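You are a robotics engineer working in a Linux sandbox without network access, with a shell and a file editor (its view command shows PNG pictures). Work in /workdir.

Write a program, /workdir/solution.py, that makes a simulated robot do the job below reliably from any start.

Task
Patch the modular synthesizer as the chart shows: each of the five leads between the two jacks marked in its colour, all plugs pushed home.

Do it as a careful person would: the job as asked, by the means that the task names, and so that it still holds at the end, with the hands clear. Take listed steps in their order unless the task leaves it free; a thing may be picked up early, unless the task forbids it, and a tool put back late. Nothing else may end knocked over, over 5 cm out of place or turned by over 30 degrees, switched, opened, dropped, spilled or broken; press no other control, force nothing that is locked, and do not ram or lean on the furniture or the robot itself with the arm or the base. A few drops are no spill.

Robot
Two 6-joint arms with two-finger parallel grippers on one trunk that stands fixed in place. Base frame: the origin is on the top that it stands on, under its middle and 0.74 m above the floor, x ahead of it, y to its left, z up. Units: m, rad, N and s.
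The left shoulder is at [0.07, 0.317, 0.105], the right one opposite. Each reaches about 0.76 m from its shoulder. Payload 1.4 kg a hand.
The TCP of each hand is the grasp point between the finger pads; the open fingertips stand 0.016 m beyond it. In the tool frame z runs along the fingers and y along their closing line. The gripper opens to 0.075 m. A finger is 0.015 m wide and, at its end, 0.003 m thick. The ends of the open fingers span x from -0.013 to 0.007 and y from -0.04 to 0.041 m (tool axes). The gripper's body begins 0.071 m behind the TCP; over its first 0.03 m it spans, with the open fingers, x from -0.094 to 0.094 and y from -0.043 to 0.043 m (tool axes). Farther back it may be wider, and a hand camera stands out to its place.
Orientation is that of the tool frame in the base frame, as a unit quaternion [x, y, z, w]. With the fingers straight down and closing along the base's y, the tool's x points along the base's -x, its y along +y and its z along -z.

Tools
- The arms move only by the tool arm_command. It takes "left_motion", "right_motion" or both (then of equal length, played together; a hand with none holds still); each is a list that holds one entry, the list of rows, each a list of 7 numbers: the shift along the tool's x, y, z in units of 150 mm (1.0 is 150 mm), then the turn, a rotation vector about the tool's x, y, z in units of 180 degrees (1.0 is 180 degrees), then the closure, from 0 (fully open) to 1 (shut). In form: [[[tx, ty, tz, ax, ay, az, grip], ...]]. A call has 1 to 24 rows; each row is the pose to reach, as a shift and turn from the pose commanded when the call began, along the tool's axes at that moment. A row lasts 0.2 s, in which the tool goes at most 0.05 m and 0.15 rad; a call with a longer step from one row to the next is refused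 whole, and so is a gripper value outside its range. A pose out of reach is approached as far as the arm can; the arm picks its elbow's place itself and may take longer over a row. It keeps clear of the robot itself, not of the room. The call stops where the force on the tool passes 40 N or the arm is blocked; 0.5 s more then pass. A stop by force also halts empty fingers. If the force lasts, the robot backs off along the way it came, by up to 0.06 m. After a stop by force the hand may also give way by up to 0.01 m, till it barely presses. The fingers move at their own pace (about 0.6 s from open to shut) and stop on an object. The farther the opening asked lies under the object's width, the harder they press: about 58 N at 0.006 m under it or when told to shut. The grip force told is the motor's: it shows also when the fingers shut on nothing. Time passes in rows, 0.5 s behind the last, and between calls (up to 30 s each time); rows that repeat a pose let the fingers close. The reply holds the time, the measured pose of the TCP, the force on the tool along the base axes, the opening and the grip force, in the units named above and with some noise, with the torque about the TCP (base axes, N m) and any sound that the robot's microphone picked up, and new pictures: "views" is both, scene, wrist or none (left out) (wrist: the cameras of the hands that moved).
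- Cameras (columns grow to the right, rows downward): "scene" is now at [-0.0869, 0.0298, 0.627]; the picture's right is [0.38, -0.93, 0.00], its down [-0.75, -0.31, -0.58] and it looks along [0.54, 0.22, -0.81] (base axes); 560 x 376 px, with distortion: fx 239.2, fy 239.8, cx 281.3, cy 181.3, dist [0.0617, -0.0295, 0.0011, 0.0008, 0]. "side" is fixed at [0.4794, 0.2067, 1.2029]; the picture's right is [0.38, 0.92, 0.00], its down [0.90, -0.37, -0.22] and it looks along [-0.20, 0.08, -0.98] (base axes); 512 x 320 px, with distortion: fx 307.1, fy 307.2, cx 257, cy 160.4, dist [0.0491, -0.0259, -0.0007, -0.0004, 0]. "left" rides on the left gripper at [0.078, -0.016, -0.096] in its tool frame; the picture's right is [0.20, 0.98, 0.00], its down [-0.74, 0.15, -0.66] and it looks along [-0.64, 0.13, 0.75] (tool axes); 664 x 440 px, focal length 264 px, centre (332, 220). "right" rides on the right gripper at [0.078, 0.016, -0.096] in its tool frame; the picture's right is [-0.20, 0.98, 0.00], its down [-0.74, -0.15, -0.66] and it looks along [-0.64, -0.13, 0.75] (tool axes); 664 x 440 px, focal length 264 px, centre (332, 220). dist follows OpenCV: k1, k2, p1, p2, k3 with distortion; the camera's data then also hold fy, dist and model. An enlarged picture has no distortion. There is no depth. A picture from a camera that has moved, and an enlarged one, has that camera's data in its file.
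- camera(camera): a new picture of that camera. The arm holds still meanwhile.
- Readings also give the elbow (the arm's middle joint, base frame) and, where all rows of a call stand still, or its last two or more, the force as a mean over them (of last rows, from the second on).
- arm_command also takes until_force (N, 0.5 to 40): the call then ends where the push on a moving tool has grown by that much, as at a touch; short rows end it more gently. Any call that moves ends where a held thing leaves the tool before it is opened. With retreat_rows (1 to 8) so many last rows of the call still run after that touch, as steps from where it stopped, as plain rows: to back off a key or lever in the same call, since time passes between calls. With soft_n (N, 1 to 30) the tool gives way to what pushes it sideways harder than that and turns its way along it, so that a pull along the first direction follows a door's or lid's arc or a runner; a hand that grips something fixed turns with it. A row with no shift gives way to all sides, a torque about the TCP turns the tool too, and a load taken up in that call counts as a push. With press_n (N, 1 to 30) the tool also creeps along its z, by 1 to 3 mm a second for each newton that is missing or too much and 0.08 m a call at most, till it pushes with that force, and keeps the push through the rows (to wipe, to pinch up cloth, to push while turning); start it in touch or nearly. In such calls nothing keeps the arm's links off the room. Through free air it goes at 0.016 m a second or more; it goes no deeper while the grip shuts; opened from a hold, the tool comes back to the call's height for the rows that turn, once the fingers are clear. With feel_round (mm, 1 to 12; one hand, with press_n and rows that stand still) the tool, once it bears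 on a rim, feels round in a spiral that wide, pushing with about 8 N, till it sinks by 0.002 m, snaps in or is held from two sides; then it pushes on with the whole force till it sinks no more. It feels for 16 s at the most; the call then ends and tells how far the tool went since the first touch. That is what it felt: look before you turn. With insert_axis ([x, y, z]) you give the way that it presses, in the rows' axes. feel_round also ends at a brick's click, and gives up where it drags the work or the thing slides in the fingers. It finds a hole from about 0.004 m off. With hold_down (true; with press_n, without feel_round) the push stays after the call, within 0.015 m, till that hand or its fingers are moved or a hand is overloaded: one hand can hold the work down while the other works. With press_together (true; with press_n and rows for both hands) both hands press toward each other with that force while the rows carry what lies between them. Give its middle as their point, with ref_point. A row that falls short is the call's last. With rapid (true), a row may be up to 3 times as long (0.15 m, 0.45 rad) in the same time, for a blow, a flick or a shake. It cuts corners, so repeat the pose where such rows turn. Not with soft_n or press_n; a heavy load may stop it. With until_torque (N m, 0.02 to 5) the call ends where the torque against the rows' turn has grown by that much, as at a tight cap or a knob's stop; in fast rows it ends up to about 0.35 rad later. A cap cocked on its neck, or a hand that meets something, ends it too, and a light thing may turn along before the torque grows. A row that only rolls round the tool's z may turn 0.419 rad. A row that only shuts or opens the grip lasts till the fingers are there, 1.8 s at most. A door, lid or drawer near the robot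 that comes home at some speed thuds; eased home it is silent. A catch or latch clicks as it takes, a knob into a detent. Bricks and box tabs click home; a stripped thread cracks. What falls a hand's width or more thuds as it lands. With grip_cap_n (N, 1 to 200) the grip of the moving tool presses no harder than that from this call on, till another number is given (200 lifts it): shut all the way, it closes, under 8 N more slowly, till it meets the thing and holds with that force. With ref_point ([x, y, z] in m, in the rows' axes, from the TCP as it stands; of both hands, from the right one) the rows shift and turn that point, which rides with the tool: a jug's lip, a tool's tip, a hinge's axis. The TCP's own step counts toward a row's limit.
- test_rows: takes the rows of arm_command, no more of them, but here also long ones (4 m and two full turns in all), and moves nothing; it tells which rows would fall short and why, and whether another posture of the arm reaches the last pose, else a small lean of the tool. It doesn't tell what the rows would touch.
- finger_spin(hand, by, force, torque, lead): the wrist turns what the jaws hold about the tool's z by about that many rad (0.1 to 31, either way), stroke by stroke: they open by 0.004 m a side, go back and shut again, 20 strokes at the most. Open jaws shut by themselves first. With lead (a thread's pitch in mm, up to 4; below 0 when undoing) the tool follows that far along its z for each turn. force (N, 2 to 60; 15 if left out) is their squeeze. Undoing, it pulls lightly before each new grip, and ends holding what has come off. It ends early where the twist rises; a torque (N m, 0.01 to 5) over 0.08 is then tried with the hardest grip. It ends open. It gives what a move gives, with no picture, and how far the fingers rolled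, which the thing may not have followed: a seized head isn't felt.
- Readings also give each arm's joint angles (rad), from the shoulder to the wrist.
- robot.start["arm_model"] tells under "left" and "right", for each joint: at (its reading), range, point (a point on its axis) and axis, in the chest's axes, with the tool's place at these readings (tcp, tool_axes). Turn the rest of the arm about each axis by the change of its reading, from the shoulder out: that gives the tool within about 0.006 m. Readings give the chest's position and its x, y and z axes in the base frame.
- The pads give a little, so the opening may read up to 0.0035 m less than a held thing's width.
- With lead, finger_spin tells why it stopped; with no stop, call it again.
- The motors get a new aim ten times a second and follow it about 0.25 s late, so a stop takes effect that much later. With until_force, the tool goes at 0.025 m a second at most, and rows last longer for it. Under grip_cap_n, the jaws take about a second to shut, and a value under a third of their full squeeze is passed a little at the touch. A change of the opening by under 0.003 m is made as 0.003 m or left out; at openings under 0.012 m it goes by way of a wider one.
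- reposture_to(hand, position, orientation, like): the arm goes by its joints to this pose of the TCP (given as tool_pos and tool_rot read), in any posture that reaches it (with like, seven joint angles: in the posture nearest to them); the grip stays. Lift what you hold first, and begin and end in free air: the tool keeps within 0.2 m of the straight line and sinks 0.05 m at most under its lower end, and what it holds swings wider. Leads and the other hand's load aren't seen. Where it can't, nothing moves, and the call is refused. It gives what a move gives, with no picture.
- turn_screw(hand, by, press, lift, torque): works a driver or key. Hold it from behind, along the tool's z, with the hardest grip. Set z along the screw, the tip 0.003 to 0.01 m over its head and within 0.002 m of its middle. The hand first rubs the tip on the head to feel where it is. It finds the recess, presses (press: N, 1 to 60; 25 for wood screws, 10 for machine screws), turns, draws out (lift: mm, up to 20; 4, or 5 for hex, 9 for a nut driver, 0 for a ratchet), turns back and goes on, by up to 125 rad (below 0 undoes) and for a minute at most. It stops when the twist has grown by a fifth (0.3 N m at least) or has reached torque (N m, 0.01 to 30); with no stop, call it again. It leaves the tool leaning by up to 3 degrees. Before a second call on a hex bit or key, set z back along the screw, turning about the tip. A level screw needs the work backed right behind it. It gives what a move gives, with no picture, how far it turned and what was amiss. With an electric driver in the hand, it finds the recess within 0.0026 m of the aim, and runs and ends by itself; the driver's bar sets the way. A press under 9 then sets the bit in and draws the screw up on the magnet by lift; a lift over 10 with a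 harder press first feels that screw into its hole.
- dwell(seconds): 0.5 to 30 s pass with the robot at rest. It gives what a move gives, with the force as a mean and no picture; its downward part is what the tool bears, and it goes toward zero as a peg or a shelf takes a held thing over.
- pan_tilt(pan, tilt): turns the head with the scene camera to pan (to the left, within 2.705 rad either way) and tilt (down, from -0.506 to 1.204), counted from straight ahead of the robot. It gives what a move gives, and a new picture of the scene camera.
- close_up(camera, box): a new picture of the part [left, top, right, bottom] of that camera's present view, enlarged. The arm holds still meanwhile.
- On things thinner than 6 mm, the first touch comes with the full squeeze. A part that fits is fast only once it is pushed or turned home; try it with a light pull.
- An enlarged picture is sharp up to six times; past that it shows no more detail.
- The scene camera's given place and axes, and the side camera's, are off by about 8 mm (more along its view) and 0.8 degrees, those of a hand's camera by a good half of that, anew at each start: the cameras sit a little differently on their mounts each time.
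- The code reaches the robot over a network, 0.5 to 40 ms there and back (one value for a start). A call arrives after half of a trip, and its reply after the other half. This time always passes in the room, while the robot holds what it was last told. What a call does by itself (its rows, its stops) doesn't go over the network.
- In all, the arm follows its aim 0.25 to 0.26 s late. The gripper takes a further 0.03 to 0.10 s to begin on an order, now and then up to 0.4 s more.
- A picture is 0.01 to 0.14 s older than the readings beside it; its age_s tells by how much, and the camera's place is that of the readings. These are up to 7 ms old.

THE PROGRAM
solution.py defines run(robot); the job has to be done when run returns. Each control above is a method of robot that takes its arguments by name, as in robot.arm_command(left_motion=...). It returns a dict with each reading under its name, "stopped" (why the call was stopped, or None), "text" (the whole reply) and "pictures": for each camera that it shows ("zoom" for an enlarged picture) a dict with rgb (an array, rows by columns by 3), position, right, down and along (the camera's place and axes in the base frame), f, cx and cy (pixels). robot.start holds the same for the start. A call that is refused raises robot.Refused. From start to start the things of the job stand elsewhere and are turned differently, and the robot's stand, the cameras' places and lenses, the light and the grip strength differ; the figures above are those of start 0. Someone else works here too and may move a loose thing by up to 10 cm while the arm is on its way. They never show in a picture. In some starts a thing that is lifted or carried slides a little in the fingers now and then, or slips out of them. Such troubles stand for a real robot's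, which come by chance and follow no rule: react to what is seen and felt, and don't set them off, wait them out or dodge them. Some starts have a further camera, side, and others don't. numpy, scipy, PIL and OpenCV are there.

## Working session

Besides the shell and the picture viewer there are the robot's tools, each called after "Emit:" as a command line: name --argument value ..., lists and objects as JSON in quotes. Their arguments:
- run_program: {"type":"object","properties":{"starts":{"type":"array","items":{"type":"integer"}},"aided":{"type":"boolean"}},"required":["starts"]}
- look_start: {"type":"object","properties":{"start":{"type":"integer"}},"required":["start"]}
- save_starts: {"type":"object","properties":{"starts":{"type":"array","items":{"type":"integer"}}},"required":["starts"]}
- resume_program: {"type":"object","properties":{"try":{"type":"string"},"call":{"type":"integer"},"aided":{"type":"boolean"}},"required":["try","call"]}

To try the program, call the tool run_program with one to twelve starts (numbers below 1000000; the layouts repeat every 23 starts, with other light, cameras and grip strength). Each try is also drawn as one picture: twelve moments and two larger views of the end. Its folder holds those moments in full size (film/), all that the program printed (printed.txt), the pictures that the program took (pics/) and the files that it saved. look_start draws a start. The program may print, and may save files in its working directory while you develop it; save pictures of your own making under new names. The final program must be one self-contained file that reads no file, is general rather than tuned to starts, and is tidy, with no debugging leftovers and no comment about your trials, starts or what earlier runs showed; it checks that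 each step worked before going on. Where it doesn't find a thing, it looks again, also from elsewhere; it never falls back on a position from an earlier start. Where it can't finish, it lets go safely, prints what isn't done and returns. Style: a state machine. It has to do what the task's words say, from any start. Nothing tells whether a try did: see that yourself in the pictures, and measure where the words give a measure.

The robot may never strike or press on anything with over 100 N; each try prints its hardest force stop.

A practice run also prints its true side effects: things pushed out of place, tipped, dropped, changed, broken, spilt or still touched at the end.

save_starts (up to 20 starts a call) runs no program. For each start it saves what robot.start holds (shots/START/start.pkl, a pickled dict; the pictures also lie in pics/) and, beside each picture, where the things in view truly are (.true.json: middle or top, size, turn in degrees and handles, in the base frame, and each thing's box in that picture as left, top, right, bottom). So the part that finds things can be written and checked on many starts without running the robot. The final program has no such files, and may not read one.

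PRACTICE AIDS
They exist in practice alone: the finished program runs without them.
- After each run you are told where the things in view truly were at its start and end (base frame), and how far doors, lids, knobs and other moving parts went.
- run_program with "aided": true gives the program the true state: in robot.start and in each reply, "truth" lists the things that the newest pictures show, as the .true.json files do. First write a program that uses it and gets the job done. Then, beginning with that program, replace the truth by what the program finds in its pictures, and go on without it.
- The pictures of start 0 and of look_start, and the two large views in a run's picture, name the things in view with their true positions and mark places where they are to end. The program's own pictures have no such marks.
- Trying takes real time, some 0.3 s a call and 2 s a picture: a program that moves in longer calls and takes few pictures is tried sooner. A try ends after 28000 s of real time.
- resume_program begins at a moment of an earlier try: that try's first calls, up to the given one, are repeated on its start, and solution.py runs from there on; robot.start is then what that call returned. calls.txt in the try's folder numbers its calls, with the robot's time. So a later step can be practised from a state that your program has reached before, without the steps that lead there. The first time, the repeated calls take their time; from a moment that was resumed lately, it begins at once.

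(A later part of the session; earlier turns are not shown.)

```bash
cd /workdir && cat src/c_plug.py src/d_chart.py
```

```text
# ------------------------------------------------------------------ colours and plugs

# Log ratios red/green and blue/green.
LEAD_CHROMA = {"red": (1.35, -0.25), "yellow": (0.23, -1.25), "green": (-0.72, -0.85),
               "blue": (-0.52, 0.60), "purple": (0.68, 0.74)}
GROUND_CHROMA = [(0.25, -0.48), (0.04, -0.08), (0.58, -0.50)]
COLOURS = list(LEAD_CHROMA)

# Outlines as (distance behind the tip, radius).
SHAFT = [(0.0, 0.0017), (0.0025, 0.0032), (0.030, 0.0032)]
BARREL = [(0.030, 0.006), (0.031, 0.007), (0.062, 0.007), (0.065, 0.0052)]
BOOT = [(0.065, 0.0042), (0.075, 0.0028)]
SHAFT_LENGTH, BARREL_MIDDLE, BARREL_RADIUS, PLUG_LENGTH = 0.030, 0.0475, 0.007, 0.075


def colour_maps(view):
    """For each lead colour, how surely each pixel has it (0 to 1)."""
    if not hasattr(view, "maps"):
        log = np.log(cv2.GaussianBlur(view.rgb.astype(np.float32), (0, 0), 0.7) + 7.0)
        a, b = log[..., 0] - log[..., 1], log[..., 2] - log[..., 1]
        distances = np.array([np.hypot(a - p, b - q) for p, q in [*LEAD_CHROMA.values(), *GROUND_CHROMA]])
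        weights = np.exp((distances.min(axis=0) - distances) / 0.09)
        view.maps = dict(zip(COLOURS, (weights / weights.sum(axis=0)).astype(np.float32)))
    return view.maps


class Plug:
    """A plug by the middle of its barrel and the direction in which its tip points."""

    def __init__(self, colour, middle, axis, score=0.0):
        self.colour, self.middle, self.axis, self.score = colour, np.array(middle, float), unit(axis), score

    def point(self, behind_tip):
        return self.middle + (BARREL_MIDDLE - behind_tip) * self.axis

    @property
    def tip(self):
        return self.point(0.0)

    def moved(self, pose):
        return Plug(self.colour, pose.out(self.middle), pose.R @ self.axis, self.score)

    def frame(self, eye):
        side = unit(np.cross(self.axis, eye - self.middle))
        return Pose(self.middle, np.column_stack([self.axis, side, np.cross(self.axis, side)]))


def silhouette(view, frame, outline, count):
    """Evenly spread points (in the plug's frame), pixels and outward normals of a turned part's silhouette."""
    angles = np.linspace(0, 2 * np.pi, 48, endpoint=False)
    points = np.concatenate([np.column_stack([0 * angles + BARREL_MIDDLE - s, r * np.cos(angles), r * np.sin(angles)])
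                             for s, r in outline])
    pixels = view.project(frame.out(points))
    order = cv2.convexHull(pixels.astype(np.float32), returnPoints=False).ravel()
    order = np.r_[order, order[0]]
    along = np.r_[0, np.cumsum(np.linalg.norm(np.diff(pixels[order], axis=0), axis=1))]
    at = (np.arange(count) + 0.5) / count * along[-1]
    local = np.column_stack([np.interp(at, along, points[order, k]) for k in range(3)])
    edge = np.diff(pixels[order], axis=0)[np.clip(np.searchsorted(along, at) - 1, 0, len(order) - 2)]
    normals = unit(np.column_stack([edge[:, 1], -edge[:, 0]]))
    spots = view.project(frame.out(local))
    normals *= np.sign(np.sum(normals * (spots - spots.mean(axis=0)), axis=1))[:, None]
    return local, spots, normals, pixels[order[:-1]].astype(np.float32)


def barrel_outline(view, frame):
    """The border of the coloured patch that the barrel makes in the picture."""
    local, spots, normals, hull = silhouette(view, frame, BARREL, 100)
    nearer = BOOT if frame.into(view.pose.p)[0] < 0 else SHAFT
    local2, spots2, normals2, hull2 = silhouette(view, frame, nearer, 40)

    def depth(polygon, pixels):
        return np.array([cv2.pointPolygonTest(polygon, (float(u), float(v)), True) for u, v in pixels])

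    pixel = view.f * 0.001 / frame_depth(view, frame)
    free, cut = depth(hull2, spots) < -0.3 * pixel, depth(hull, spots2) > 0.8 * pixel
    return np.r_[local[free], local2[cut]], np.r_[spots[free], spots2[cut]], np.r_[normals[free], -normals2[cut]]


def frame_depth(view, frame):
    return max(view.pose.into(frame.p)[2], 0.02)


def colour_edges(view, colour, spots, normals, reach, width):
    """Along each normal, the offset at which the colour ends, and how clearly."""
    step = max(width / 6, 0.25)
    n, k = int(reach / step) + 1, max(int(round(width / step)), 2)
    offsets = np.arange(-n - 2 * k, n + 2 * k + 1) * step
    pixels = spots[:, None] + offsets[None, :, None] * normals[:, None]
    member = view.sample(colour_maps(view)[colour], pixels)
    sums = np.cumsum(member, axis=1)
    at = np.arange(2 * k, 2 * k + 2 * n + 1)
    drop = ((sums[:, at - 1] - sums[:, at - 1 - k]) - (sums[:, at + k] - sums[:, at])) / k
    best = at[np.argmax(drop - 0.15 * np.abs(offsets[at]) / reach, axis=1)]
    clarity = np.clip(drop.max(axis=1), 0, 1) * view.inside(pixels[:, [0, -1]]).all(axis=1)
    rgb = view.sample(view.rgb, pixels).astype(float)
    window = np.take_along_axis(rgb, (best[:, None] + np.arange(-k, k + 1))[..., None], axis=1)
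    inner, outer = window[:, :k // 2 + 1].mean(axis=1), window[:, -(k // 2 + 1):].mean(axis=1)
    contrast = inner - outer
    share = np.sum((window - outer[:, None]) * contrast[:, None], axis=2) / (np.sum(contrast ** 2, axis=1) + 1)[:, None]
    return offsets[best] + (np.clip(share, 0, 1).sum(axis=1) - k - 0.5) * step, clarity


def fit_plug(view, plug, prior, hidden=None, reaches=(0.007, 0.004, 0.002, 0.001, 0.001)):
    """Fit the barrel's outline to the picture.

    `prior` gives a plug's deviations from what is known, in standard deviations, and `hidden` tells which
    points of the outline may be covered. The result's score is the share of the outline that fits.
    """
    for reach in reaches:
        frame = plug.frame(view.pose.p)
        scale = view.f / frame_depth(view, frame)
        local, spots, normals = barrel_outline(view, frame)
        if hidden is not None:
            free = ~hidden(frame.out(local))
            local, spots, normals = local[free], spots[free], normals[free]
        if len(local) < 12:
            return Plug(plug.colour, plug.middle, plug.axis)
        offset, clarity = colour_edges(view, plug.colour, spots, normals, reach * scale, max(0.0008 * scale, 2.0))
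        edges, weight = spots + offset[:, None] * normals, np.clip((clarity - 0.25) / 0.35, 0, 1)
        doubt = max(0.15 * reach * scale, 0.5)

        def moved(x):
            return frame * Pose(x[:3], exp_rot([0.0, x[3], x[4]]))

        def misses(x):
            return np.sum((view.project(moved(x).out(local)) - edges) * normals, axis=1)

        def residuals(x):
            miss, pose = misses(x) / doubt, moved(x)
            robust = np.sign(miss) * np.sqrt(np.log1p(miss ** 2))
            return np.r_[0.5 * weight * robust, prior(Plug(plug.colour, pose.p, pose.R[:, 0]))]

        x = least_squares(residuals, np.zeros(5), x_scale=[0.001] * 3 + [0.03] * 2, max_nfev=25).x
        score = np.mean((weight > 0.3) & (np.abs(misses(x)) < max(0.0005 * scale, 1.0)))
        plug = Plug(plug.colour, moved(x).p, moved(x).R[:, 0], score)
    return plug


def bar_kernel(angle, step, along, across):
    """An averaging kernel over a bar that spans `along` in the direction `angle`, and `across` on both sides."""
    n = int(np.hypot(max(np.abs(along)), across[1]) / step) + 1
    dx, dy = np.mgrid[-n:n + 1, -n:n + 1] * step
    u, v = dx * np.cos(angle) + dy * np.sin(angle), np.abs(dy * np.cos(angle) - dx * np.sin(angle))
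    bar = (u >= along[0]) & (u <= along[1]) & (v >= across[0]) & (v <= across[1])
    return (bar / bar.sum()).astype(np.float32)


def tip_evidence(view, plug):
    """Positive if the dark boot and the cord lie at the plug's tail and the bare shaft at its tip."""
    side = unit(np.cross(plug.axis, view.pose.p - plug.middle))

    def strip(image, distances, width):
        points = plug.middle + np.multiply.outer(distances, plug.axis)[:, None] \
            + np.multiply.outer(np.linspace(-width, width, 9), side)
        return view.sample(image, view.project(points)).astype(float)

    def tailness(sign):
        light = strip(view.rgb, sign * np.linspace(0.021, 0.026, 6), 0.002).max(axis=2)
        cord = strip(colour_maps(view)[plug.colour], sign * np.linspace(0.030, 0.042, 7), 0.004).max(axis=1)
        return cord.mean() - 0.7 * np.log(np.percentile(light, 70) + 15)

    return tailness(-1) - tailness(1)


def resting_height(axis):
    """How high the middle of a plug is over what it rests on."""
    return max(-BARREL_MIDDLE * axis[2] + 0.001, BARREL_RADIUS * np.hypot(*axis[:2]) + 0.015 * abs(axis[2]))


def resting_plug(view, colour, place, along, height):
    """The plug, lying or propped on its tip, that best explains a bar seen at `place` on a level surface."""
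    def prior(plug):
        afloat = (plug.middle[2] - resting_height(plug.axis) - height) / 0.003
        return [1.5 * np.sign(afloat) * np.sqrt(np.log1p(afloat ** 2)), plug.axis[2] / 0.3]

    def merit(plug):
        return plug.score + 0.2 * np.clip(tip_evidence(view, plug), -1, 0.7) - 0.1 * abs(plug.axis[2])

    sight = unit(place - view.pose.p)
    across = unit(sight - sight @ along * along)
    guesses = []
    for share in np.sin(np.radians([0, 22, 45, 70])) / -across[2]:
        for sign in (1, -1) if share < 1 else ():
            axis = share * across + sign * np.sqrt(1 - share ** 2) * along
            middle = place + sight * (height + resting_height(axis) - place[2]) / sight[2]
            guesses.append(fit_plug(view, Plug(colour, middle, axis), prior, reaches=(0.005, 0.0025)))
    return max((fit_plug(view, plug, prior, reaches=(0.002, 0.001)) for plug in sorted(guesses, key=merit)[-3:]), key=merit)


def lying_plugs(view, colour, centre, half, height, in_sight):
    """The plugs of a colour on a level surface, within `half` of `centre`, at places that `in_sight` allows."""
    step = 0.001
    xs, ys = (np.arange(c - half, c + half, step) for c in centre[:2])
    places = grid(xs, ys) + UP * (height + BARREL_RADIUS)
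    pixels = view.project(places)
    member = view.sample(colour_maps(view)[colour], pixels) * (view.inside(pixels) & in_sight(places))
    solid = cv2.morphologyEx(member, cv2.MORPH_OPEN, cv2.getStructuringElement(cv2.MORPH_ELLIPSE, (9, 9)))
    if solid.max() < 0.5:
        return []
    angles = np.radians(np.arange(0, 180, 10))
    match = np.array([cv2.filter2D(0.5 * (member + solid), -1, bar_kernel(a, step, (-0.018, 0.018), (0, 0.0062)))
                      - 0.7 * cv2.filter2D(solid, -1, bar_kernel(a, step, (-0.018, 0.018), (0.012, 0.016)))
                      for a in angles])
    best, plugs = match.max(axis=0), []
    for _ in range(4):
        i, j = np.unravel_index(best.argmax(), best.shape)
        if best[i, j] < 0.4:
            break
        along, offset = heading(angles[match[:, i, j].argmax()]), places - places[i, j]
        bar = (np.abs(offset @ along) < 0.034) & (np.abs(offset @ np.cross(UP, along)) < 0.012)
        best[bar] = 0
        weight = solid[bar] * (solid[bar] > 0.4) + 1e-9
        plugs.append(resting_plug(view, colour, weight @ places[bar] / weight.sum(), along, height))
    return [plug for plug in plugs if plug.score > 0.45]


def standing_plug(view, colour, panel, jack, rise):
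    """The plug that stands in a jack, about `rise` short of home; its `rise` tells how much it is."""
    def prior(plug):
        return np.r_[(panel.into(plug.middle) - jack_place(jack))[:2] / 0.0003, (plug.axis @ panel.R)[:2] / 0.02]

    middle = panel.out(jack_place(jack) + UP * (BARREL_MIDDLE - SHAFT_LENGTH + rise))
    plug = fit_plug(view, Plug(colour, middle, -panel.R[:, 2]), prior, reaches=(0.007, 0.003, 0.0015))
    plug.rise = panel.into(plug.middle)[2] - BARREL_MIDDLE + SHAFT_LENGTH
    return plug


# Where the pads hold a plug that was taken off the table, in the tool frame.
PINCH = np.array([-0.003, 0.0, 0.011])


def pitch_in_hand(held):
    """The angle from the fingers' direction to a held plug's, counted towards the camera's side."""
    return float(np.arctan2(held.axis[0], held.axis[2]))


def held_plug(view, colour):
    """The plug between the fingers, from a hand camera's view whose pose is given in the tool frame."""
    def hidden(points):
        beside = np.abs(points[:, 1] - points[:, 1].mean()) > 0.0042
        return beside & (points[:, 0] < 0.011) & (points[:, 2] < 0.021)

    def prior(plug):
        miss = np.cross(plug.middle - PINCH, plug.axis)[1]
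        return [plug.middle[1] / 0.004, plug.axis[1] / 0.025, miss / 0.006, (plug.middle - PINCH) @ plug.axis / 0.015]

    along, across = np.mgrid[-0.027:0.0271:0.003, -0.0105:0.0106:0.007]
    sign = np.where((np.abs(along) < 0.017) & (np.abs(across) < 0.007), 1.0, -0.7)
    guesses = []
    for angle in np.radians(np.arange(-36, 150, 6)):
        axis = np.array([np.sin(angle), 0, np.cos(angle)])
        for slide in np.arange(-0.016, 0.0161, 0.004):
            plug = Plug(colour, PINCH + slide * axis, axis)
            points = plug.frame(view.pose.p).out(np.stack([along, across, 0 * along], -1))
            guesses.append((np.sum(view.sample(colour_maps(view)[colour], view.project(points)) * sign), angle, plug))
    guesses.sort(key=lambda guess: -guess[0])
    other = next(guess for guess in guesses if abs(guess[1] - guesses[0][1]) > 0.35)
    return max((fit_plug(view, guess[2], prior, hidden) for guess in (guesses[0], other)), key=lambda p: p.score)


# ------------------------------------------------------------------ the chart

MARK_PLACES = JACK_PLACES * [0.049 / ROW_PITCH, 0.0745 / COLUMN_PITCH, 0]
CHART_LEAN = np.radians(20)


def chart_frame(panel, ahead=0.0, left=0.0, up=0.0, turn=0.0):
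    """A chart standing behind the synthesizer: origin at its middle mark, x up its face, y to the left."""
    R = exp_rot(UP * (bearing(panel.R[:, 0]) + turn)) @ exp_rot([0, CHART_LEAN - np.pi / 2, 0])
    return Pose(panel.out([0.186 + ahead, left, 0.068 + up]), R)


def read_chart(view, panel):
    """The chart's frame and, for each colour, the two jacks marked in it; None if that is not clear."""
    nominal, step = chart_frame(panel), 0.001
    xs, ys = np.arange(-0.12, 0.12, step), np.arange(-0.34, 0.34, step)
    light = np.log(view.rgb.max(axis=2).astype(np.float32) + 12.0)
    response = ring_response(view, light, nominal, xs, ys, size=1.2)
    wide = ndimage.gaussian_filter(ndimage.maximum_filter(response, 5), 1.5)

    def fit(x, image):
        spots = view.on_plane(view.project(chart_frame(panel, *x).out(MARK_PLACES)), nominal)
        return ndimage.map_coordinates(image, ((spots[:, :2] - [xs[0], ys[0]]) / step).T, order=1)

    smooth = ndimage.gaussian_filter(response, 1.0)
    guesses = [(ahead, left, 0.0, turn) for ahead in np.arange(-0.03, 0.05, 0.006)
               for left in np.arange(-0.12, 0.12, 0.004) for turn in np.arange(-0.15, 0.16, 0.05)]
    x = max(guesses, key=lambda x: fit(x, wide).sum())
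    for image in (wide, smooth):
        simplex = x + np.r_[np.zeros((1, 4)), np.diag([0.003, 0.003, 0.003, 0.03])]
        x = minimize(lambda x: -fit(x, image).sum(), x, method="Nelder-Mead", options={"initial_simplex": simplex}).x
    chart = chart_frame(panel, *x)
    patch = grid(*[np.linspace(-0.004, 0.004, 5)] * 2).reshape(-1, 3)
    pixels = view.project(chart.out(MARK_PLACES[:, None] + patch))
    marked = {colour: [jack for jack, share in zip(JACKS, view.sample(member, pixels).mean(axis=1)) if share > 0.5]
              for colour, member in colour_maps(view).items()}
    if np.sum(fit(x, smooth) > 0.15) < 14 or any(len(jacks) != 2 for jacks in marked.values()):
        return None
    return chart, marked
```

```bash
cd /workdir && cat src/e_arm.py src/f_room.py
```

```text
# ------------------------------------------------------------------ the arms

FULL_OPENING = 0.075


class Kinematics:
    """Closed-form kinematics of one arm, from the model that the robot gives."""

    def __init__(self, start, side):
        model, used = start["arm_model"][side], [0, 1, 3, 4, 5, 6]
        chest = Pose(start["chest position"], np.transpose(start["chest axes"]))
        self.level = np.array([0, 0, np.pi / 2, 0, np.pi / 2, 0])
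        self.range = np.array(model["range"])[used]
        chain, points, axes = chest, [], []
        for k, angle in zip(used, self.level):
            point, axis = np.array(model["point"][k]), unit(model["axis"][k])
            points.append(chain.out(point))
            axes.append(chain.R @ axis)
            R = exp_rot(axis * (angle - model["at"][k]))
            chain = chain * Pose(point - R @ point, R)
        tool = chain * Pose(model["tcp"], Rotation.from_matrix(np.transpose(model["tool_axes"])).as_matrix())
        wrist = np.array([points[4][0], points[4][1], points[5][2]])
        self.base, self.wrist, self.tool_R = points[0] * [1, 1, 0], tool.into(wrist), tool.R
        self.shoulder = (points[1] - self.base)[[0, 2]]
        self.upper, self.fore = (points[2] - points[1])[[0, 2]], (points[3] - points[2])[[0, 2]]
        self.link = wrist[0] - points[3][0]
        self.signs = np.sign([axes[0][2], 1, 1, 1, axes[4][2], axes[5][0]])

    def outward(self, point):
        return bearing(np.asarray(point) - self.base)

    def joints(self, pose):
        """The joint angles for a tool pose, limits not applied; None if it is too far."""
        wrist = pose.out(self.wrist) - self.base
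        turn = bearing(wrist)
        c, s = np.cos(turn), np.sin(turn)
        R = np.array([[c, s, 0], [-s, c, 0], [0, 0, 1]]) @ pose.R @ self.tool_R.T
        pitch, yaw = np.arctan2(-R[2, 0], R[0, 0]), np.arcsin(np.clip(R[1, 0], -1, 1))
        roll = np.arctan2(-R[1, 2], R[1, 1])
        reach = np.array([np.hypot(*wrist[:2]), wrist[2]]) - self.shoulder \
            - self.link * np.array([np.cos(pitch), -np.sin(pitch)])
        a, b, d = np.linalg.norm(self.upper), np.linalg.norm(self.fore), np.linalg.norm(reach)
        if not abs(a - b) < d < a + b - 0.004:
            return None
        upper = np.arctan2(reach[0], reach[1]) - np.arccos((a * a + d * d - b * b) / (2 * a * d))
        rest = reach - a * np.array([np.sin(upper), np.cos(upper)])
        fore = np.arctan2(rest[0], rest[1]) - np.arctan2(*self.fore)
        upper -= np.arctan2(*self.upper)
        return self.level + self.signs * [turn, upper, fore - upper, pitch - fore, yaw, roll]

    def links(self, q):
        """The places of shoulder, elbow, the forearm's end and the wrist at these joint angles."""
        turn, *bends = (self.signs * (q - self.level))[:4]
        points = [np.array([self.shoulder[0], 0, self.shoulder[1]])]
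        for (x, z), angle in zip((self.upper, self.fore, (self.link, 0.0)), np.cumsum(bends)):
            c, s = np.cos(angle), np.sin(angle)
            points.append(points[-1] + [c * x + s * z, 0, c * z - s * x])
        return Pose(self.base, exp_rot(UP * turn)).out(points)

    def tool(self, q):
        a = self.signs * (q - self.level)
        R = exp_rot(UP * a[0]) @ Rotation.from_euler("YZX", [a[1:4].sum(), a[4], a[5]]).as_matrix() @ self.tool_R
        return Pose(self.links(q)[-1] - R @ self.wrist, R)

    def slack(self, pose):
        """How far the joint nearest to a limit is from it, in rad; negative if the pose is out of reach."""
        q = self.joints(pose)
        return -1.0 if q is None else float(min((q - self.range[:, 0]).min(), (self.range[:, 1] - q).min()))

    def eased(self, pose, slack=0.03):
        """The pose, with the fingers tipped outwards as little as it takes to reach it; None if nothing helps."""
        hinge = np.cross(heading(self.outward(pose.out(self.wrist))), UP)
        for angle in np.radians(np.arange(0, 61, 1.5)):
            tipped = Pose(pose.p, exp_rot(hinge * angle) @ pose.R)
            if self.slack(tipped) > slack:
                return tipped
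        return None


class Arm:
    """One arm with its hand camera. `aim` is the commanded tool pose and `pose` the measured one."""

    def __init__(self, robot, side):
        self.robot, self.side = robot, side
        self.kin = Kinematics(robot.start, side)
        self.absorb(robot.start)
        self.aim, self.jaws = self.pose, FULL_OPENING
        pictures = robot.start["pictures"]
        self.lens = View(pictures[side]) if side in pictures else self.look()
        self.mount = self.pose.inverse() * self.lens.pose

    def absorb(self, reply):
        side = self.side
        self.reply = reply
        self.pose = Pose(reply[side + "_tool_pos"], Rotation.from_quat(reply[side + "_tool_rot"]).as_matrix())
        self.force = np.array(reply[side + "_contact_force"])
        self.opening = reply[side + "_opening"]

    def follow(self, poses, step=0.025, turn=0.1, hold=0, **options):
        """Go through the poses on straight lines; tells whether the last one was commanded."""
        rows, last = [], self.aim
        for pose in poses:
            shift, twist = pose.p - last.p, log_rot(last.R.T @ pose.R)
            n = max(1, int(np.ceil(max(np.linalg.norm(shift) / step, np.linalg.norm(twist) / turn))))
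            rows += [Pose(last.p + shift * k / n, last.R @ exp_rot(twist * k / n)) for k in range(1, n + 1)]
            last = pose
        rows += [last] * hold
        closure = float(np.clip(1 - self.jaws / FULL_OPENING, 0, 1))
        for k in range(0, len(rows), 24):
            steps = [self.aim.inverse() * row for row in rows[k:k + 24]]
            motion = [[*map(float, s.p / 0.15), *map(float, log_rot(s.R) / np.pi), closure] for s in steps]
            self.absorb(self.robot.arm_command(**{self.side + "_motion": [motion]}, **options))
            self.aim = rows[k:k + 24][-1]
            if self.reply["stopped"] or "out of reach" in self.reply["text"]:
                self.aim = self.pose
                return False
        return True

    def go(self, pose, **options):
        return self.follow([pose], **options)

    def shift(self, delta, **options):
        return self.go(Pose(self.aim.p + delta, self.aim.R), **options)

    def correct(self, target, gain=1.0, **options):
        """Move the command by what the measured pose lacks of the target."""
        twist = log_rot(target.R @ self.pose.R.T)
        return self.go(Pose(self.aim.p + gain * (target.p - self.pose.p), exp_rot(gain * twist) @ self.aim.R),
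                       **options)

    def set_jaws(self, opening, hold=0, **options):
        self.jaws = opening
        return self.go(self.aim, hold=hold, **options)

    def look(self, centre=None, zoom=1.0):
        """A picture of the hand camera, enlarged about a point if one is given."""
        if centre is None:
            return View(self.robot.camera(camera=self.side)["pictures"][self.side])
        self.lens.pose = self.pose * self.mount
        return enlarge(self.robot, self.side, self.lens, centre, zoom)


def enlarge(robot, camera, lens, centre, zoom):
    half = lens.size / (2.0 * zoom)
    middle = np.clip(lens.project(centre), half, lens.size - half)
    box = [float(v) for v in np.r_[middle - half, middle + half]]
    return View(robot.close_up(camera=camera, box=box)["pictures"]["zoom"])


class Head:
    """The scene camera on its pan and tilt mount."""

    def __init__(self, robot):
        self.robot = robot
        self.lens = View(robot.start["pictures"]["scene"])

    def look(self, centre, radius):
        """An undistorted picture of what lies within `radius` of a point; turns the head if it has to."""
        sight = np.asarray(centre) - self.lens.pose.p
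        half = self.lens.f * radius / np.linalg.norm(sight)
        if not self.lens.inside(self.lens.project(centre), min(1.3 * half, 0.4 * self.lens.size[1])):
            tilt = min(np.arctan2(-sight[2], np.hypot(*sight[:2])), 1.2)
            self.lens = View(self.robot.pan_tilt(pan=bearing(sight), tilt=float(tilt))["pictures"]["scene"])
        return enlarge(self.robot, "scene", self.lens, centre, max(self.lens.size[1] / (2 * half), 1.05))


# ------------------------------------------------------------------ keeping clear of things

# The hand as spheres in the tool frame: a finger (x, z, radius) and the body (x, y, z, radius).
FINGER = np.array([(0.004, 0.013, 0.003), (-0.010, 0.013, 0.003), (0.003, -0.003, 0.005), (-0.016, -0.003, 0.005),
                   (0.001, -0.028, 0.009), (-0.030, -0.028, 0.009), (0.000, -0.056, 0.013), (-0.048, -0.054, 0.013),
                   (-0.082, -0.072, 0.012)])
BODY = np.array([(x, y, -0.094, 0.023) for x in (-0.012, -0.070) for y in (-0.022, 0.022)]
                + [(-0.044, 0, -0.125, 0.042), (-0.044, 0, -0.166, 0.038)])
FINGERTIP = 0.016
TABLE = (np.array([-0.08, -0.38]), np.array([0.53, 0.95]))
BENCH = (np.array([0.508, -0.2, -1.0]), np.array([2.0, 2.0, 0.135]))
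KNOB_ROW, CORD_ZONE = 0.078, 0.13


def box_distance(points, low, high):
    gap = np.maximum(low - points, points - high)
    return np.linalg.norm(np.maximum(gap, 0), axis=-1) + np.minimum(gap.max(axis=-1), 0)


def rod_distance(points, a, b):
    share = np.clip((points - a) @ (b - a) / max((b - a) @ (b - a), 1e-12), 0, 1)
    return np.linalg.norm(points - a - share[..., None] * (b - a), axis=-1)


def hand_spheres(arm, pose, opening):
    """Centres and radii of the spheres that cover a hand; the four at the fingertips come first."""
    fingers = [(x, side * (opening / 2 + r), z, r) for x, z, r in FINGER for side in (-1, 1)]
    camera = [(*arm.mount.p, 0.017), (*(arm.mount.p + BODY[-2, :3]) / 2, 0.012)]
    spheres = np.r_[fingers, BODY, camera]
    return pose.out(spheres[:, :3]), spheres[:, 3]


class Room:
    """Where the synthesizer, the chart and the seated plugs are, and how far the arms keep from them."""

    def __init__(self, arms):
        self.arms = arms
        self.panel = self.chart = None
        self.seated = {}

    def level_at(self, point):
        """The height of what lies under a point."""
        x, y, _ = self.panel.into(point)
        return PANEL_Z if CASE_X[0] < x < CASE_X[1] and abs(y) < CASE_Y else 0.0

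    def chart_distance(self, points):
        return box_distance(self.chart.into(points), [-0.3, -0.216, -0.2], [0.17, 0.216, 0.006])

    def case_distance(self, points):
        return box_distance(self.panel.into(points), [CASE_X[0], -CASE_Y, -1.0], [CASE_X[1], CASE_Y, 0.002])

    def cord_distance(self, points):
        """The distance to the space over the panel that the cords of seated plugs may fill."""
        if not self.seated:
            return np.ones(len(points))
        places = np.array([jack_place(jack) for jack in self.seated])
        return box_distance(self.panel.into(points), places.min(axis=0) - 0.06, places.max(axis=0) + [0.06, 0.06, CORD_ZONE])

    def distance(self, points, ignore=None):
        """The distance to the nearest thing that stands on the table or beside it."""
        distances = [box_distance(points, *BENCH), rod_distance(points, 0 * UP, UP) - 0.05]
        if self.panel is not None:
            local = self.panel.into(points)
            knobs = box_distance(local, [KNOB_ROW - 0.011, -0.135, 0], [KNOB_ROW + 0.011, 0.135, 0.015])
            distances += [knobs, self.chart_distance(points)]
            distances += [rod_distance(local, jack_place(jack), jack_place(jack) + 0.045 * UP) - BARREL_RADIUS
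                          for jack in self.seated if jack != ignore]
        return np.min(distances, axis=0)

    def in_sight(self, eye, places, height):
        """Which places lie on the table (height 0) or the panel, with neither chart nor case in front of them."""
        def crosses(frame, low, high):
            a, b = frame.into(eye), frame.into(places)
            share = a[2] / np.where(b[..., 2] == a[2], 1e-9, a[2] - b[..., 2])
            at = (a + share[..., None] * (b - a))[..., :2]
            return (share > 0) & (share < 1.15) & np.all((at > low) & (at < high), axis=-1)

        on_case = crosses(self.panel, [CASE_X[0], -CASE_Y], [CASE_X[1], CASE_Y])
        if height:
            return on_case
        on_table = np.all((places[..., :2] > TABLE[0]) & (places[..., :2] < TABLE[1]), axis=-1)
        return on_table & ~on_case & ~crosses(self.chart, [-0.13, -0.2], [0.16, 0.2])

    def loose_plugs(self, view, colour, centre, half):
        """The plugs of a colour that lie about within `half` of `centre`; the clearest first."""
        plugs = [plug for height in (0.0, PANEL_Z) for plug in
                 lying_plugs(view, colour, centre, half, height, lambda p: self.in_sight(view.pose.p, p, height))]
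        standing = [self.panel.out(jack_place(jack) + UP * 0.0175) for jack in self.seated if self.seated[jack] == colour]
        loose = []
        for plug in sorted(plugs, key=lambda p: -p.score):
            sight = unit(plug.middle - view.pose.p)
            if all(np.linalg.norm(np.cross(point - plug.middle, sight)) > 0.012
                   for point in standing + [other.middle for other in loose]):
                loose.append(plug)
        return loose

    def clearance(self, arm, pose, opening, held=None, touching=False, ignore=None):
        """The least gap between the arm at this pose and anything else; negative if it can't take the pose.

        `held` is a plug in the tool frame. With `touching`, the fingertips may rest on the table or the panel.
        """
        q = arm.kin.joints(pose)
        if q is None or arm.kin.slack(pose) < 0.02:
            return -1.0
        shoulder, elbow, fore, _ = arm.kin.links(q)
        points, radii = hand_spheres(arm, pose, opening)
        gaps = [rod_distance(points, arm.kin.base, shoulder) - radii - 0.045,
                rod_distance(points, shoulder, elbow) - radii - 0.035]
        points, radii = np.r_[points, np.linspace(fore, elbow, 5)], np.r_[radii, np.full(5, 0.036)]
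        if held is not None:
            points = np.r_[points, pose.out([held.tip, held.middle, held.point(PLUG_LENGTH)])]
            radii = np.r_[radii, 0.003, BARREL_RADIUS, 0.003]
        ground = points[:, 2] if self.panel is None else np.minimum(points[:, 2], self.case_distance(points))
        if touching:
            level = self.level_at(pose.p)
            ground[:8] = 1.0 if level else self.case_distance(points[:8])
        gaps += [ground - radii, self.distance(points, ignore) - radii]
        for other in self.arms:
            if other is not arm:
                joints = [*other.kin.links(other.kin.joints(other.aim)), other.aim.p]
                gaps += [rod_distance(points, a, b) - radii - 0.08 for a, b in zip(joints, joints[1:])]
        return float(min(gap.min() for gap in gaps))

    def route(self, arm, goal, held=None):
        """Poses that lead from the arm's aim to the goal with the most room, and the least gap on the way."""
        kin, start = arm.kin, arm.kin.eased(arm.aim, 0.0) or arm.aim

        def raised(pose, height, reach):
            offset = (pose.p - kin.base) * [1, 1, 0]
            p = kin.base + unit(offset) * np.clip(np.linalg.norm(offset), 0.2 * (reach < 1), reach)
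            return kin.eased(Pose(p + UP * max(height, pose.p[2]), pose.R), 0.05)

        def sweep(corners):
            joints = [kin.joints(pose) for pose in corners]
            path = []
            for a, b in zip(joints, joints[1:]):
                n = int(np.abs((b - a) * [3, 3, 3, 2, 2, 1]).max() / 0.2) + 1
                path += [kin.tool(a + (b - a) * k / n) for k in range(1, n + 1)]
            return path[:-1] + [goal]

        options = [[]]
        for height in (0.11, 0.16, 0.21, 0.27):
            first, last = raised(start, height, 1.0), raised(goal, height, 1.0)
            options += [[first, last], [first, raised(start, height, 0.27), raised(goal, height, 0.27), last]]
        best = (np.inf, None, -1.0)
        for vias in options:
            if all(via is not None for via in vias):
                path = sweep([start, *vias, goal])
                cost, least = 0.0, np.inf
                for before, pose in zip([start] + path, path):
                    points, radii = hand_spheres(arm, pose, arm.jaws)
                    swept = np.linalg.norm(points - hand_spheres(arm, before, arm.jaws)[0], axis=1)
                    gap = self.clearance(arm, pose, arm.jaws, held)
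                    among_cords = np.clip(1 - (self.cord_distance(points) - radii) / 0.02, 0, 2)
                    cost += swept.max() * (1 + 600 * max(0.025 - gap, 0)) + 6 * (swept * among_cords).max()
                    least = min(least, gap)
                    if cost > best[0]:
                        break
                else:
                    best = (cost, path, least)
        return best[1:]
```

```bash
cd /workdir && cat src/g_plan.py src/h_job.py
```

```text
# ------------------------------------------------------------------ choosing grips and places

WORK_OPENING, HOVER, LOW = 0.033, 0.065, 0.022
CORD_LENGTH = 0.36


def backed(pose, distance):
    """The pose drawn back along the fingers."""
    return Pose(pose.p - distance * pose.R[:, 2], pose.R)


def grip_pose(room, point, R):
    """The tool pose that has a lying thing between the pads, with the fingertips down on what it lies on."""
    pose = Pose(point - R @ PINCH, R)
    corners = pose.out([(x, y, FINGERTIP) for x in (-0.011, 0.005) for y in (-0.008, 0.008)])
    sunk = max(room.level_at(point), point[2] - 0.012) - corners[:, 2].min()
    return backed(pose, sunk / max(-R[2, 2], 0.5))


def hover_pose(arm, grip):
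    """From where a grip is approached: back along the fingers, tipped as far as the reach demands."""
    return arm.kin.eased(backed(grip, HOVER), 0.05)


def grip_room(room, arm, grip):
    """The least gap on the way down to a grip."""
    gap = room.clearance(arm, grip, WORK_OPENING, touching=True)
    if gap < 0:
        return gap
    hover = hover_pose(arm, grip)
    if hover is None:
        return -1.0
    return min(gap, *(room.clearance(arm, pose, WORK_OPENING, touching=True) for pose in (backed(grip, LOW), hover)))


def best_grip(room, arm, point, axis, tip_to_camera):
    """The cost and tool pose of the best grip across `axis`; with `tip_to_camera`, one fit for turning the plug."""
    options = []
    for facing in bearing(axis) + np.radians(np.arange(0, 360, 9)):
        for lean in np.radians(np.arange(-30, 31, 10)):
            R = hand_rot(facing, lean)
            x, y, z = axis @ R
            skew, pitch = abs(np.arcsin(np.clip(y, -1, 1))), np.arctan2(x, z)
            if skew > 0.48 or tip_to_camera and not -0.1 < pitch < 1.8:
                continue
            cost = 1.3 * skew + 2 * skew ** 2 + (abs(lean - 0.17) * 0.6 if tip_to_camera else abs(lean) * 0.6)
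            options += [(cost + 1.2 * abs(roll) + 2 * roll ** 2, roll, R) for roll in np.radians(np.arange(-32, 33, 8))]
    best = (np.inf, None)
    for cost, roll, R in sorted(options, key=lambda option: option[0]):
        if cost >= best[0]:
            break
        grip = grip_pose(room, point, exp_rot(unit(axis * [1, 1, 0] + 1e-6 * R[:, 0]) * roll) @ R)
        gap = grip_room(room, arm, grip)
        if gap > 0:
            cost += 40 * max(0.012 - gap, 0) + 2 * max(0.12 - arm.kin.slack(backed(grip, LOW)), 0)
            best = min(best, (cost, grip), key=lambda option: option[0])
    return best


def pose_for(held, middle, axis, roll=0.0):
    """The tool pose that brings a plug held crosswise to a place, pointing along the level `axis`."""
    pitch = pitch_in_hand(held)
    R = hand_rot(bearing(axis), np.pi / 2 - pitch) if pitch > 0 else hand_rot(bearing(-axis), -np.pi / 2 - pitch)
    R = exp_rot(axis * roll) @ R
    return Pose(middle - R @ held.middle, R)


def best_drop(room, arm, held, anchor, clutter):
    """Where to lay a held plug so that the left hand can take it tip first: the plug there, and the tool pose.

    `anchor` is where the lead's other end is seated, if it is; `clutter` holds points of other leads.
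    """
    left, now = room.arms[0], held.moved(arm.pose)
    side = np.sign(room.panel.into(now.middle)[1])
    options = []
    for x in np.arange(-0.04, 0.13, 0.02):
        for y in CASE_Y + np.arange(0.055, 0.16, 0.02):
            middle = room.panel.out([x, side * y, 0]) * [1, 1, 0] + UP * BARREL_RADIUS
            for direction in np.radians(np.arange(0, 360, 12)):
                plug = Plug(held.colour, middle, heading(direction))
                tail = plug.point(PLUG_LENGTH + 0.03)
                cost = 0.35 * abs(wrap(direction - bearing(now.axis))) + 1.5 * np.linalg.norm(middle - now.middle) \
                    + 3 * (y - CASE_Y) + 20 * max(0.025 - room.case_distance(np.array([plug.tip, tail])).min(), 0)
                if anchor is not None:
                    cost += 20 * max(np.linalg.norm(tail - anchor) - 0.62 * CORD_LENGTH, 0)
                if len(clutter):
                    cost += 25 * max(0.04 - rod_distance(clutter, plug.tip, tail).min(), 0)
                options.append((cost, plug))
    best = (np.inf, None, None)
    for cost, plug in sorted(options, key=lambda option: option[0]):
        if cost >= best[0]:
            break
        pick = grip_pose(room, plug.middle, hand_rot(bearing(plug.axis), 0.0))
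        slack = left.kin.slack(backed(pick, LOW))
        gap = grip_room(room, left, pick) if slack > 0 else -1.0
        if gap < 0.005:
            continue
        cost += 2 * max(0.3 - slack, 0) + 20 * max(0.02 - gap, 0)
        for pitch, roll in np.radians([(0, 0), (12, 0), (-12, 0), (0, 12), (0, -12), (24, 0), (-24, 0)]):
            R = pose_for(held, plug.middle, plug.axis, roll).R @ exp_rot([0, pitch, 0])
            drop = grip_pose(room, plug.middle, R)
            if grip_room(room, arm, drop) > 0.003:
                best = min(best, (cost + abs(pitch) + abs(roll), plug, drop), key=lambda option: option[0])
                break
    return best[1:]


def pivot_path(room, arm, held, anchor, wanted):
    """Tool poses that wipe a lightly held plug's shaft along a side of the case till it is `wanted` off the fingers."""
    side = np.sign(room.panel.into(arm.pose.p)[1])
    facing = bearing(-side * room.panel.R[:, 1])
    pinch = held.middle + (PINCH - held.middle) @ held.axis * held.axis
    length, pitch = np.linalg.norm(held.tip - pinch), pitch_in_hand(held)
    best = (np.inf, None)
    for x in np.arange(-0.04, 0.11, 0.02):
        for first in np.radians([-15, -25, -35]):
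            last = max(first, np.radians(-22))
            slant, final = pitch + first, wanted + last
            top = length * np.cos(slant) - 0.020
            stations = [(length * np.sin(slant) + 0.022, top, first), (length * np.sin(slant) + 0.002, top, first),
                        (length * np.sin(0.6 * slant + 0.4 * final), length * np.cos(0.6 * slant) - 0.016, first),
                        (0.003 + (length - 0.017) * np.sin(final), (length - 0.017) * np.cos(final), last)]
            path = []
            for out, height, lean in stations:
                R = hand_rot(facing, lean)
                path.append(Pose(room.panel.out([x, side * (CASE_Y + out), 0.002 + height]) - R @ pinch, R))
            gap = min(room.clearance(arm, pose, 0.014) for pose in path)
            if gap > 0:
                cost = 40 * max(0.015 - gap, 0) + 2 * max(slant - 0.9, 0) + 0.3 * abs(first) + abs(x - 0.06)
                if anchor is not None:
                    cost += 6 * max(np.linalg.norm(path[0].p - anchor) - 0.17, 0)
                best = min(best, (cost, path), key=lambda option: option[0])
    return best[1]


def upright_pose(panel, held, R, jack, height):
    """The tool pose nearest to `R` that holds the plug square to the panel, its tip at a height over a jack."""
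    axis, down = R @ held.axis, -panel.R[:, 2]
    R = exp_rot(unit(np.cross(axis, down)) * np.arccos(np.clip(axis @ down, -1, 1))) @ R
    return Pose(panel.out(jack_place(jack) + UP * height) - R @ held.tip, R)


def best_stance(room, arm, held, jack, cord_end):
    """The hand's orientation for putting the held plug into a jack, its cord leaving towards `cord_end`."""
    wanted = bearing(room.panel.out(jack_place(jack)) - cord_end)
    best = (np.inf, None)
    for facing in np.radians(np.arange(0, 360, 6)):
        poses = [upright_pose(room.panel, held, hand_rot(facing, -pitch_in_hand(held)), jack, height)
                 for height in (0.02, -SHAFT_LENGTH)]
        gap = min(room.clearance(arm, pose, 0.02) for pose in poses)
        if gap > 0:
            slack = min(arm.kin.slack(pose) for pose in poses)
            cost = 0.4 * abs(wrap(facing - wanted)) + 60 * max(0.012 - gap, 0) + 5 * max(0.25 - slack, 0)
            best = min(best, (cost, poses[0].R), key=lambda option: option[0])
    return best[1]


# ------------------------------------------------------------------ the job

ORDER = ["yellow", "purple", "blue", "red", "green"]
HELD_PITCH = np.radians(12)


class Hitch(Exception):
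    """A step did not work out."""


def post(arm, direction, reach, height, tilt):
    """A pose with the hand stretched out from its arm's foot, tipped outwards by `tilt` degrees."""
    direction = np.radians(direction)
    return Pose(arm.kin.base + reach * heading(direction) + UP * height, hand_rot(direction + np.pi, -np.radians(tilt)))


class Job:
    """The state machine. Each state is a method that returns the next state, or None at the end."""

    def __init__(self, robot):
        self.robot, self.head = robot, Head(robot)
        self.left, self.right = Arm(robot, "left"), Arm(robot, "right")
        self.room = Room([self.left, self.right])
        self.rest = {self.left: post(self.left, 87, 0.36, 0.18, 17), self.right: post(self.right, -15, 0.22, 0.22, 20)}
        self.marked = {}
        self.colour = self.jack = self.plug = self.held = self.grip = self.last_seen = None
        self.arm, self.direct = self.left, False
        self.clutter = np.zeros((0, 3))
        self.tries = 0

    # -- helpers

    def travel(self, arm, goal, held=None):
        path, gap = self.room.route(arm, goal, held)
        if path is None:
            raise Hitch("no way there")
        arm.follow(path, step=0.045, turn=0.145)
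        if np.linalg.norm(arm.pose.p - goal.p) > 0.02:
            raise Hitch("the arm did not get there")

    def anchor(self):
        """Where the present lead's other plug is seated, if it is."""
        for jack, colour in self.room.seated.items():
            if colour == self.colour:
                return self.room.panel.out(jack_place(jack))
        return None

    def touch_down(self, arm, distance):
        """Go along the fingers till their tips bear, about `distance` ahead."""
        ahead = arm.pose.R[:, 2]
        arm.shift(ahead * (distance + 0.004), step=0.008)
        for _ in range(4):
            if (arm.aim.p - arm.pose.p) @ ahead > 0.0045:
                break
            arm.shift(ahead * 0.003)
        arm.shift(-ahead * max((arm.aim.p - arm.pose.p) @ ahead - 0.0025, 0.0))

    def holds_barrel(self, arm):
        return 0.0100 < arm.opening < 0.0165

    def measure_held(self):
        arm = self.left
        view = arm.look(arm.pose.out(self.held.point(0.038)), 3.6)
        view.pose = arm.mount
        return held_plug(view, self.colour)

    def choose_grip(self, plugs):
        """Choose a plug, a hand and a grip; tells whether there is any."""
        best = (np.inf,)
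        for arm, direct, extra in ((self.left, True, 0.0), (self.right, False, 1.0), (self.left, False, 1.0)):
            for plug in plugs:
                cost = extra + 2 * (1 - plug.score)
                if cost < best[0]:
                    effort, grip = best_grip(self.room, arm, plug.middle, plug.axis, direct)
                    best = min(best, (cost + effort, plug, arm, direct, grip), key=lambda option: option[0])
        if best[0] == np.inf:
            return False
        self.plug, self.arm, self.direct, self.grip = best[1:]
        return True

    # -- states

    def survey(self):
        self.travel(self.left, self.rest[self.left])
        self.travel(self.right, self.rest[self.right])
        guess = Pose([0.21, 0.26, PANEL_Z], np.eye(3))
        for centre, radius in (([0.28, 0.26, 0.09], 0.26), ([0.3, 0.26, 0.1], 0.36)):
            view = self.head.look(centre, radius)
            panel, seen = fit_panel(view, search_panel(view, guess, 0.13, 0.25), 0.01)
            reading = read_chart(view, panel) if len(seen) >= 12 else None
            if reading:
                lift = Pose(UP * (PANEL_Z - panel.p[2]), np.eye(3))
                self.room.panel = Pose((lift * panel).p, exp_rot(UP * bearing(panel.R[:, 0])))
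                self.room.chart, self.marked = lift * reading[0], reading[1]
                return self.choose_lead
        return None

    def choose_lead(self):
        for colour in ORDER:
            if any(jack not in self.room.seated for jack in self.marked[colour]):
                if colour != self.colour:
                    self.colour, self.last_seen = colour, None
                self.tries = 0
                return self.search
        return self.finish

    def search(self):
        room, left = self.room, self.left

        def right_side():
            if left.aim.p[1] < 0.25:
                self.travel(left, post(left, 15, 0.24, 0.27, 30))
            centre = [0.3, -0.08, 0] if self.anchor() is None else room.panel.out([0.04, -0.25, -PANEL_Z])
            return self.head.look(centre, 0.24), centre, 0.3

        def left_side(direction, reach, height, tilt):
            self.travel(left, post(left, direction, reach, height, tilt))
            return left.look(), [0.28, 0.62, 0], 0.28

        looks = [right_side, lambda: left_side(55, 0.24, 0.22, 18), lambda: left_side(50, 0.38, 0.2, 22)]
        if self.last_seen is not None and self.last_seen[1] > room.panel.p[1] or self.last_seen is None and self.colour in ("red", "green"):
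            looks = looks[1:] + looks[:1]
        for look in looks:
            view, centre, half = look()
            if self.choose_grip(room.loose_plugs(view, self.colour, centre, half)[:2]):
                return self.approach
        return self.finish

    def approach(self):
        """Come down over the plug, looking again at each stage."""
        self.tries += 1
        if self.tries > 8:
            return self.finish
        arm = self.arm
        if arm is self.left and np.linalg.norm(self.right.aim.p - self.rest[self.right].p) > 0.03:
            self.travel(self.right, self.rest[self.right])
        if arm is self.right and self.left.aim.p[1] < 0.25:
            self.travel(self.left, post(self.left, 15, 0.24, 0.27, 30))
        arm.jaws = WORK_OPENING
        self.travel(arm, hover_pose(arm, self.grip))
        for zoom, half in ((1.5, 0.09), (2.0, 0.04)):
            before = self.grip
            plugs = self.room.loose_plugs(arm.look(self.plug.middle, zoom), self.colour, self.plug.middle, half)
            if half < 0.05:
                plugs = [plug for plug in plugs if np.linalg.norm(plug.middle - self.plug.middle) < 0.02]
            if not self.choose_grip(plugs[:2]):
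                arm.go(hover_pose(arm, before))
                return self.search
            if self.arm is not arm or np.linalg.norm(log_rot(before.R.T @ self.grip.R)) > 0.7:
                arm.go(hover_pose(arm, before))
                return self.approach
            arm.go(backed(self.grip, LOW))
        arm.correct(backed(self.grip, LOW))
        return self.take

    def take(self):
        arm = self.arm
        self.last_seen = self.plug.middle
        self.touch_down(arm, LOW)
        arm.set_jaws(0.0, hold=2, grip_cap_n=200)
        if self.holds_barrel(arm):
            arm.follow([backed(self.grip, LOW), hover_pose(arm, self.grip)], step=0.015)
        if not self.holds_barrel(arm):
            arm.set_jaws(WORK_OPENING)
            arm.follow([backed(self.grip, LOW), hover_pose(arm, self.grip)])
            return self.approach
        held = self.plug.moved(self.grip.inverse())
        self.held = Plug(self.colour, held.middle * [1, 0, 1], held.axis * [1, 0, 1])
        return self.turn_plug if self.direct else self.lay_down

    def lay_down(self):
        arm = self.arm
        plug, drop = best_drop(self.room, arm, self.held, self.anchor(), self.clutter)
        if plug is None:
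            plug, drop = self.plug, self.grip
        self.travel(arm, hover_pose(arm, drop), self.held)
        arm.go(backed(drop, LOW))
        self.touch_down(arm, LOW)
        arm.set_jaws(WORK_OPENING)
        arm.follow([backed(drop, LOW), hover_pose(arm, drop)])
        self.held, self.last_seen, plug.score = None, plug.middle, 1.0
        if arm is self.right:
            self.travel(arm, self.rest[arm])
        return self.approach if self.choose_grip([plug]) else self.search

    def turn_plug(self):
        """Swing the plug in the fingers, against the side of the case, till it points along them."""
        arm, room = self.left, self.room
        for attempt in range(4):
            self.held = self.measure_held()
            if not self.holds_barrel(arm) or self.held.score < 0.4:
                raise Hitch("no plug seen in the hand")
            if pitch_in_hand(self.held) < HELD_PITCH + 0.22:
                return self.carry
            path = pivot_path(room, arm, self.held, self.anchor(), HELD_PITCH - 0.12 * attempt)
            if path is None:
                raise Hitch("no room to turn the plug")
            self.travel(arm, path[0], self.held)
            arm.set_jaws(0.0, grip_cap_n=8)
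            arm.follow(path[1:], step=0.005, turn=0.05)
            arm.set_jaws(0.0, hold=1, grip_cap_n=200)
            self.held = Plug(self.colour, PINCH + [0, 0, 0.004], [np.sin(HELD_PITCH), 0, np.cos(HELD_PITCH)])
            arm.shift(unit((path[0].p - path[1].p)) * 0.035)
        raise Hitch("the plug does not turn")

    def carry(self):
        arm, room = self.left, self.room
        free = [jack for jack in self.marked[self.colour] if jack not in room.seated]
        self.jack = min(free, key=lambda jack: np.linalg.norm(room.panel.out(jack_place(jack)) - arm.pose.p))
        anchor = self.anchor()
        R = best_stance(room, arm, self.held, self.jack, self.last_seen if anchor is None else anchor)
        if R is None:
            raise Hitch("the jack is out of reach")
        self.travel(arm, arm.kin.eased(upright_pose(room.panel, self.held, R, self.jack, 0.06), 0.05), self.held)
        arm.go(upright_pose(room.panel, self.held, R, self.jack, 0.018), step=0.015)
        return self.align

    def align(self):
        arm, panel = self.left, self.room.panel
        held = self.measure_held()
        if held.score > 0.4:
            self.held = held
        for k, height in enumerate((0.009, 0.005, 0.004, 0.004, 0.004, 0.004, 0.004)):
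            view = arm.look()
            panel, seen = fit_panel(view, search_panel(view, panel, 0.02, 0.15) if k == 0 else panel, 0.1 if k == 0 else 0.02)
            if len(seen) < 4:
                raise Hitch("the panel is not seen")
            plug = self.held.moved(panel.inverse() * arm.pose)
            miss = plug.tip - jack_place(self.jack)
            self.miss, self.seen = miss, seen
            if np.hypot(*miss[:2]) < 0.0008 and np.hypot(*plug.axis[:2]) < 0.025 and miss[2] < 0.007:
                break
            arm.correct(upright_pose(panel, self.held, arm.pose.R, self.jack, height))
        self.panel = panel
        return self.push

    def push(self):
        arm, panel = self.left, self.panel
        down = -panel.R[:, 2]

        def depth():
            return -panel.into(arm.pose.out(self.held.tip))[2]

        arm.shift(down * (0.012 - depth()), step=0.003)
        if depth() < 0.005:
            arm.shift(-down * 0.02)
            self.tries += 1
            return self.align if self.tries < 8 else self.finish
        snapped = False
        arm.shift(down * 0.018, step=0.004)
        while not snapped and (arm.aim.p - arm.pose.p) @ down < 0.032 and depth() < SHAFT_LENGTH + 0.008:
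            arm.shift(down * 0.006, step=0.003)
            snapped = "snap" in arm.reply["text"]
        arm.shift(-down * max((arm.aim.p - arm.pose.p) @ down - 0.002, 0))
        self.room.seated[self.jack] = self.colour
        return self.let_go

    def let_go(self):
        arm = self.left
        arm.set_jaws(0.028)
        self.held = None
        up = Pose(arm.aim.p + UP * 0.04, arm.aim.R)
        away = arm.kin.eased(Pose(up.p + UP * 0.07, up.R), 0.05)
        arm.follow([arm.kin.eased(up, 0.05), away], step=0.015)
        return self.choose_lead

    def finish(self):
        for arm in (self.right, self.left):
            self.travel(arm, self.rest[arm])
        return None


def run(robot):
    state = Job(robot).survey
    while state:
        state = state()
```

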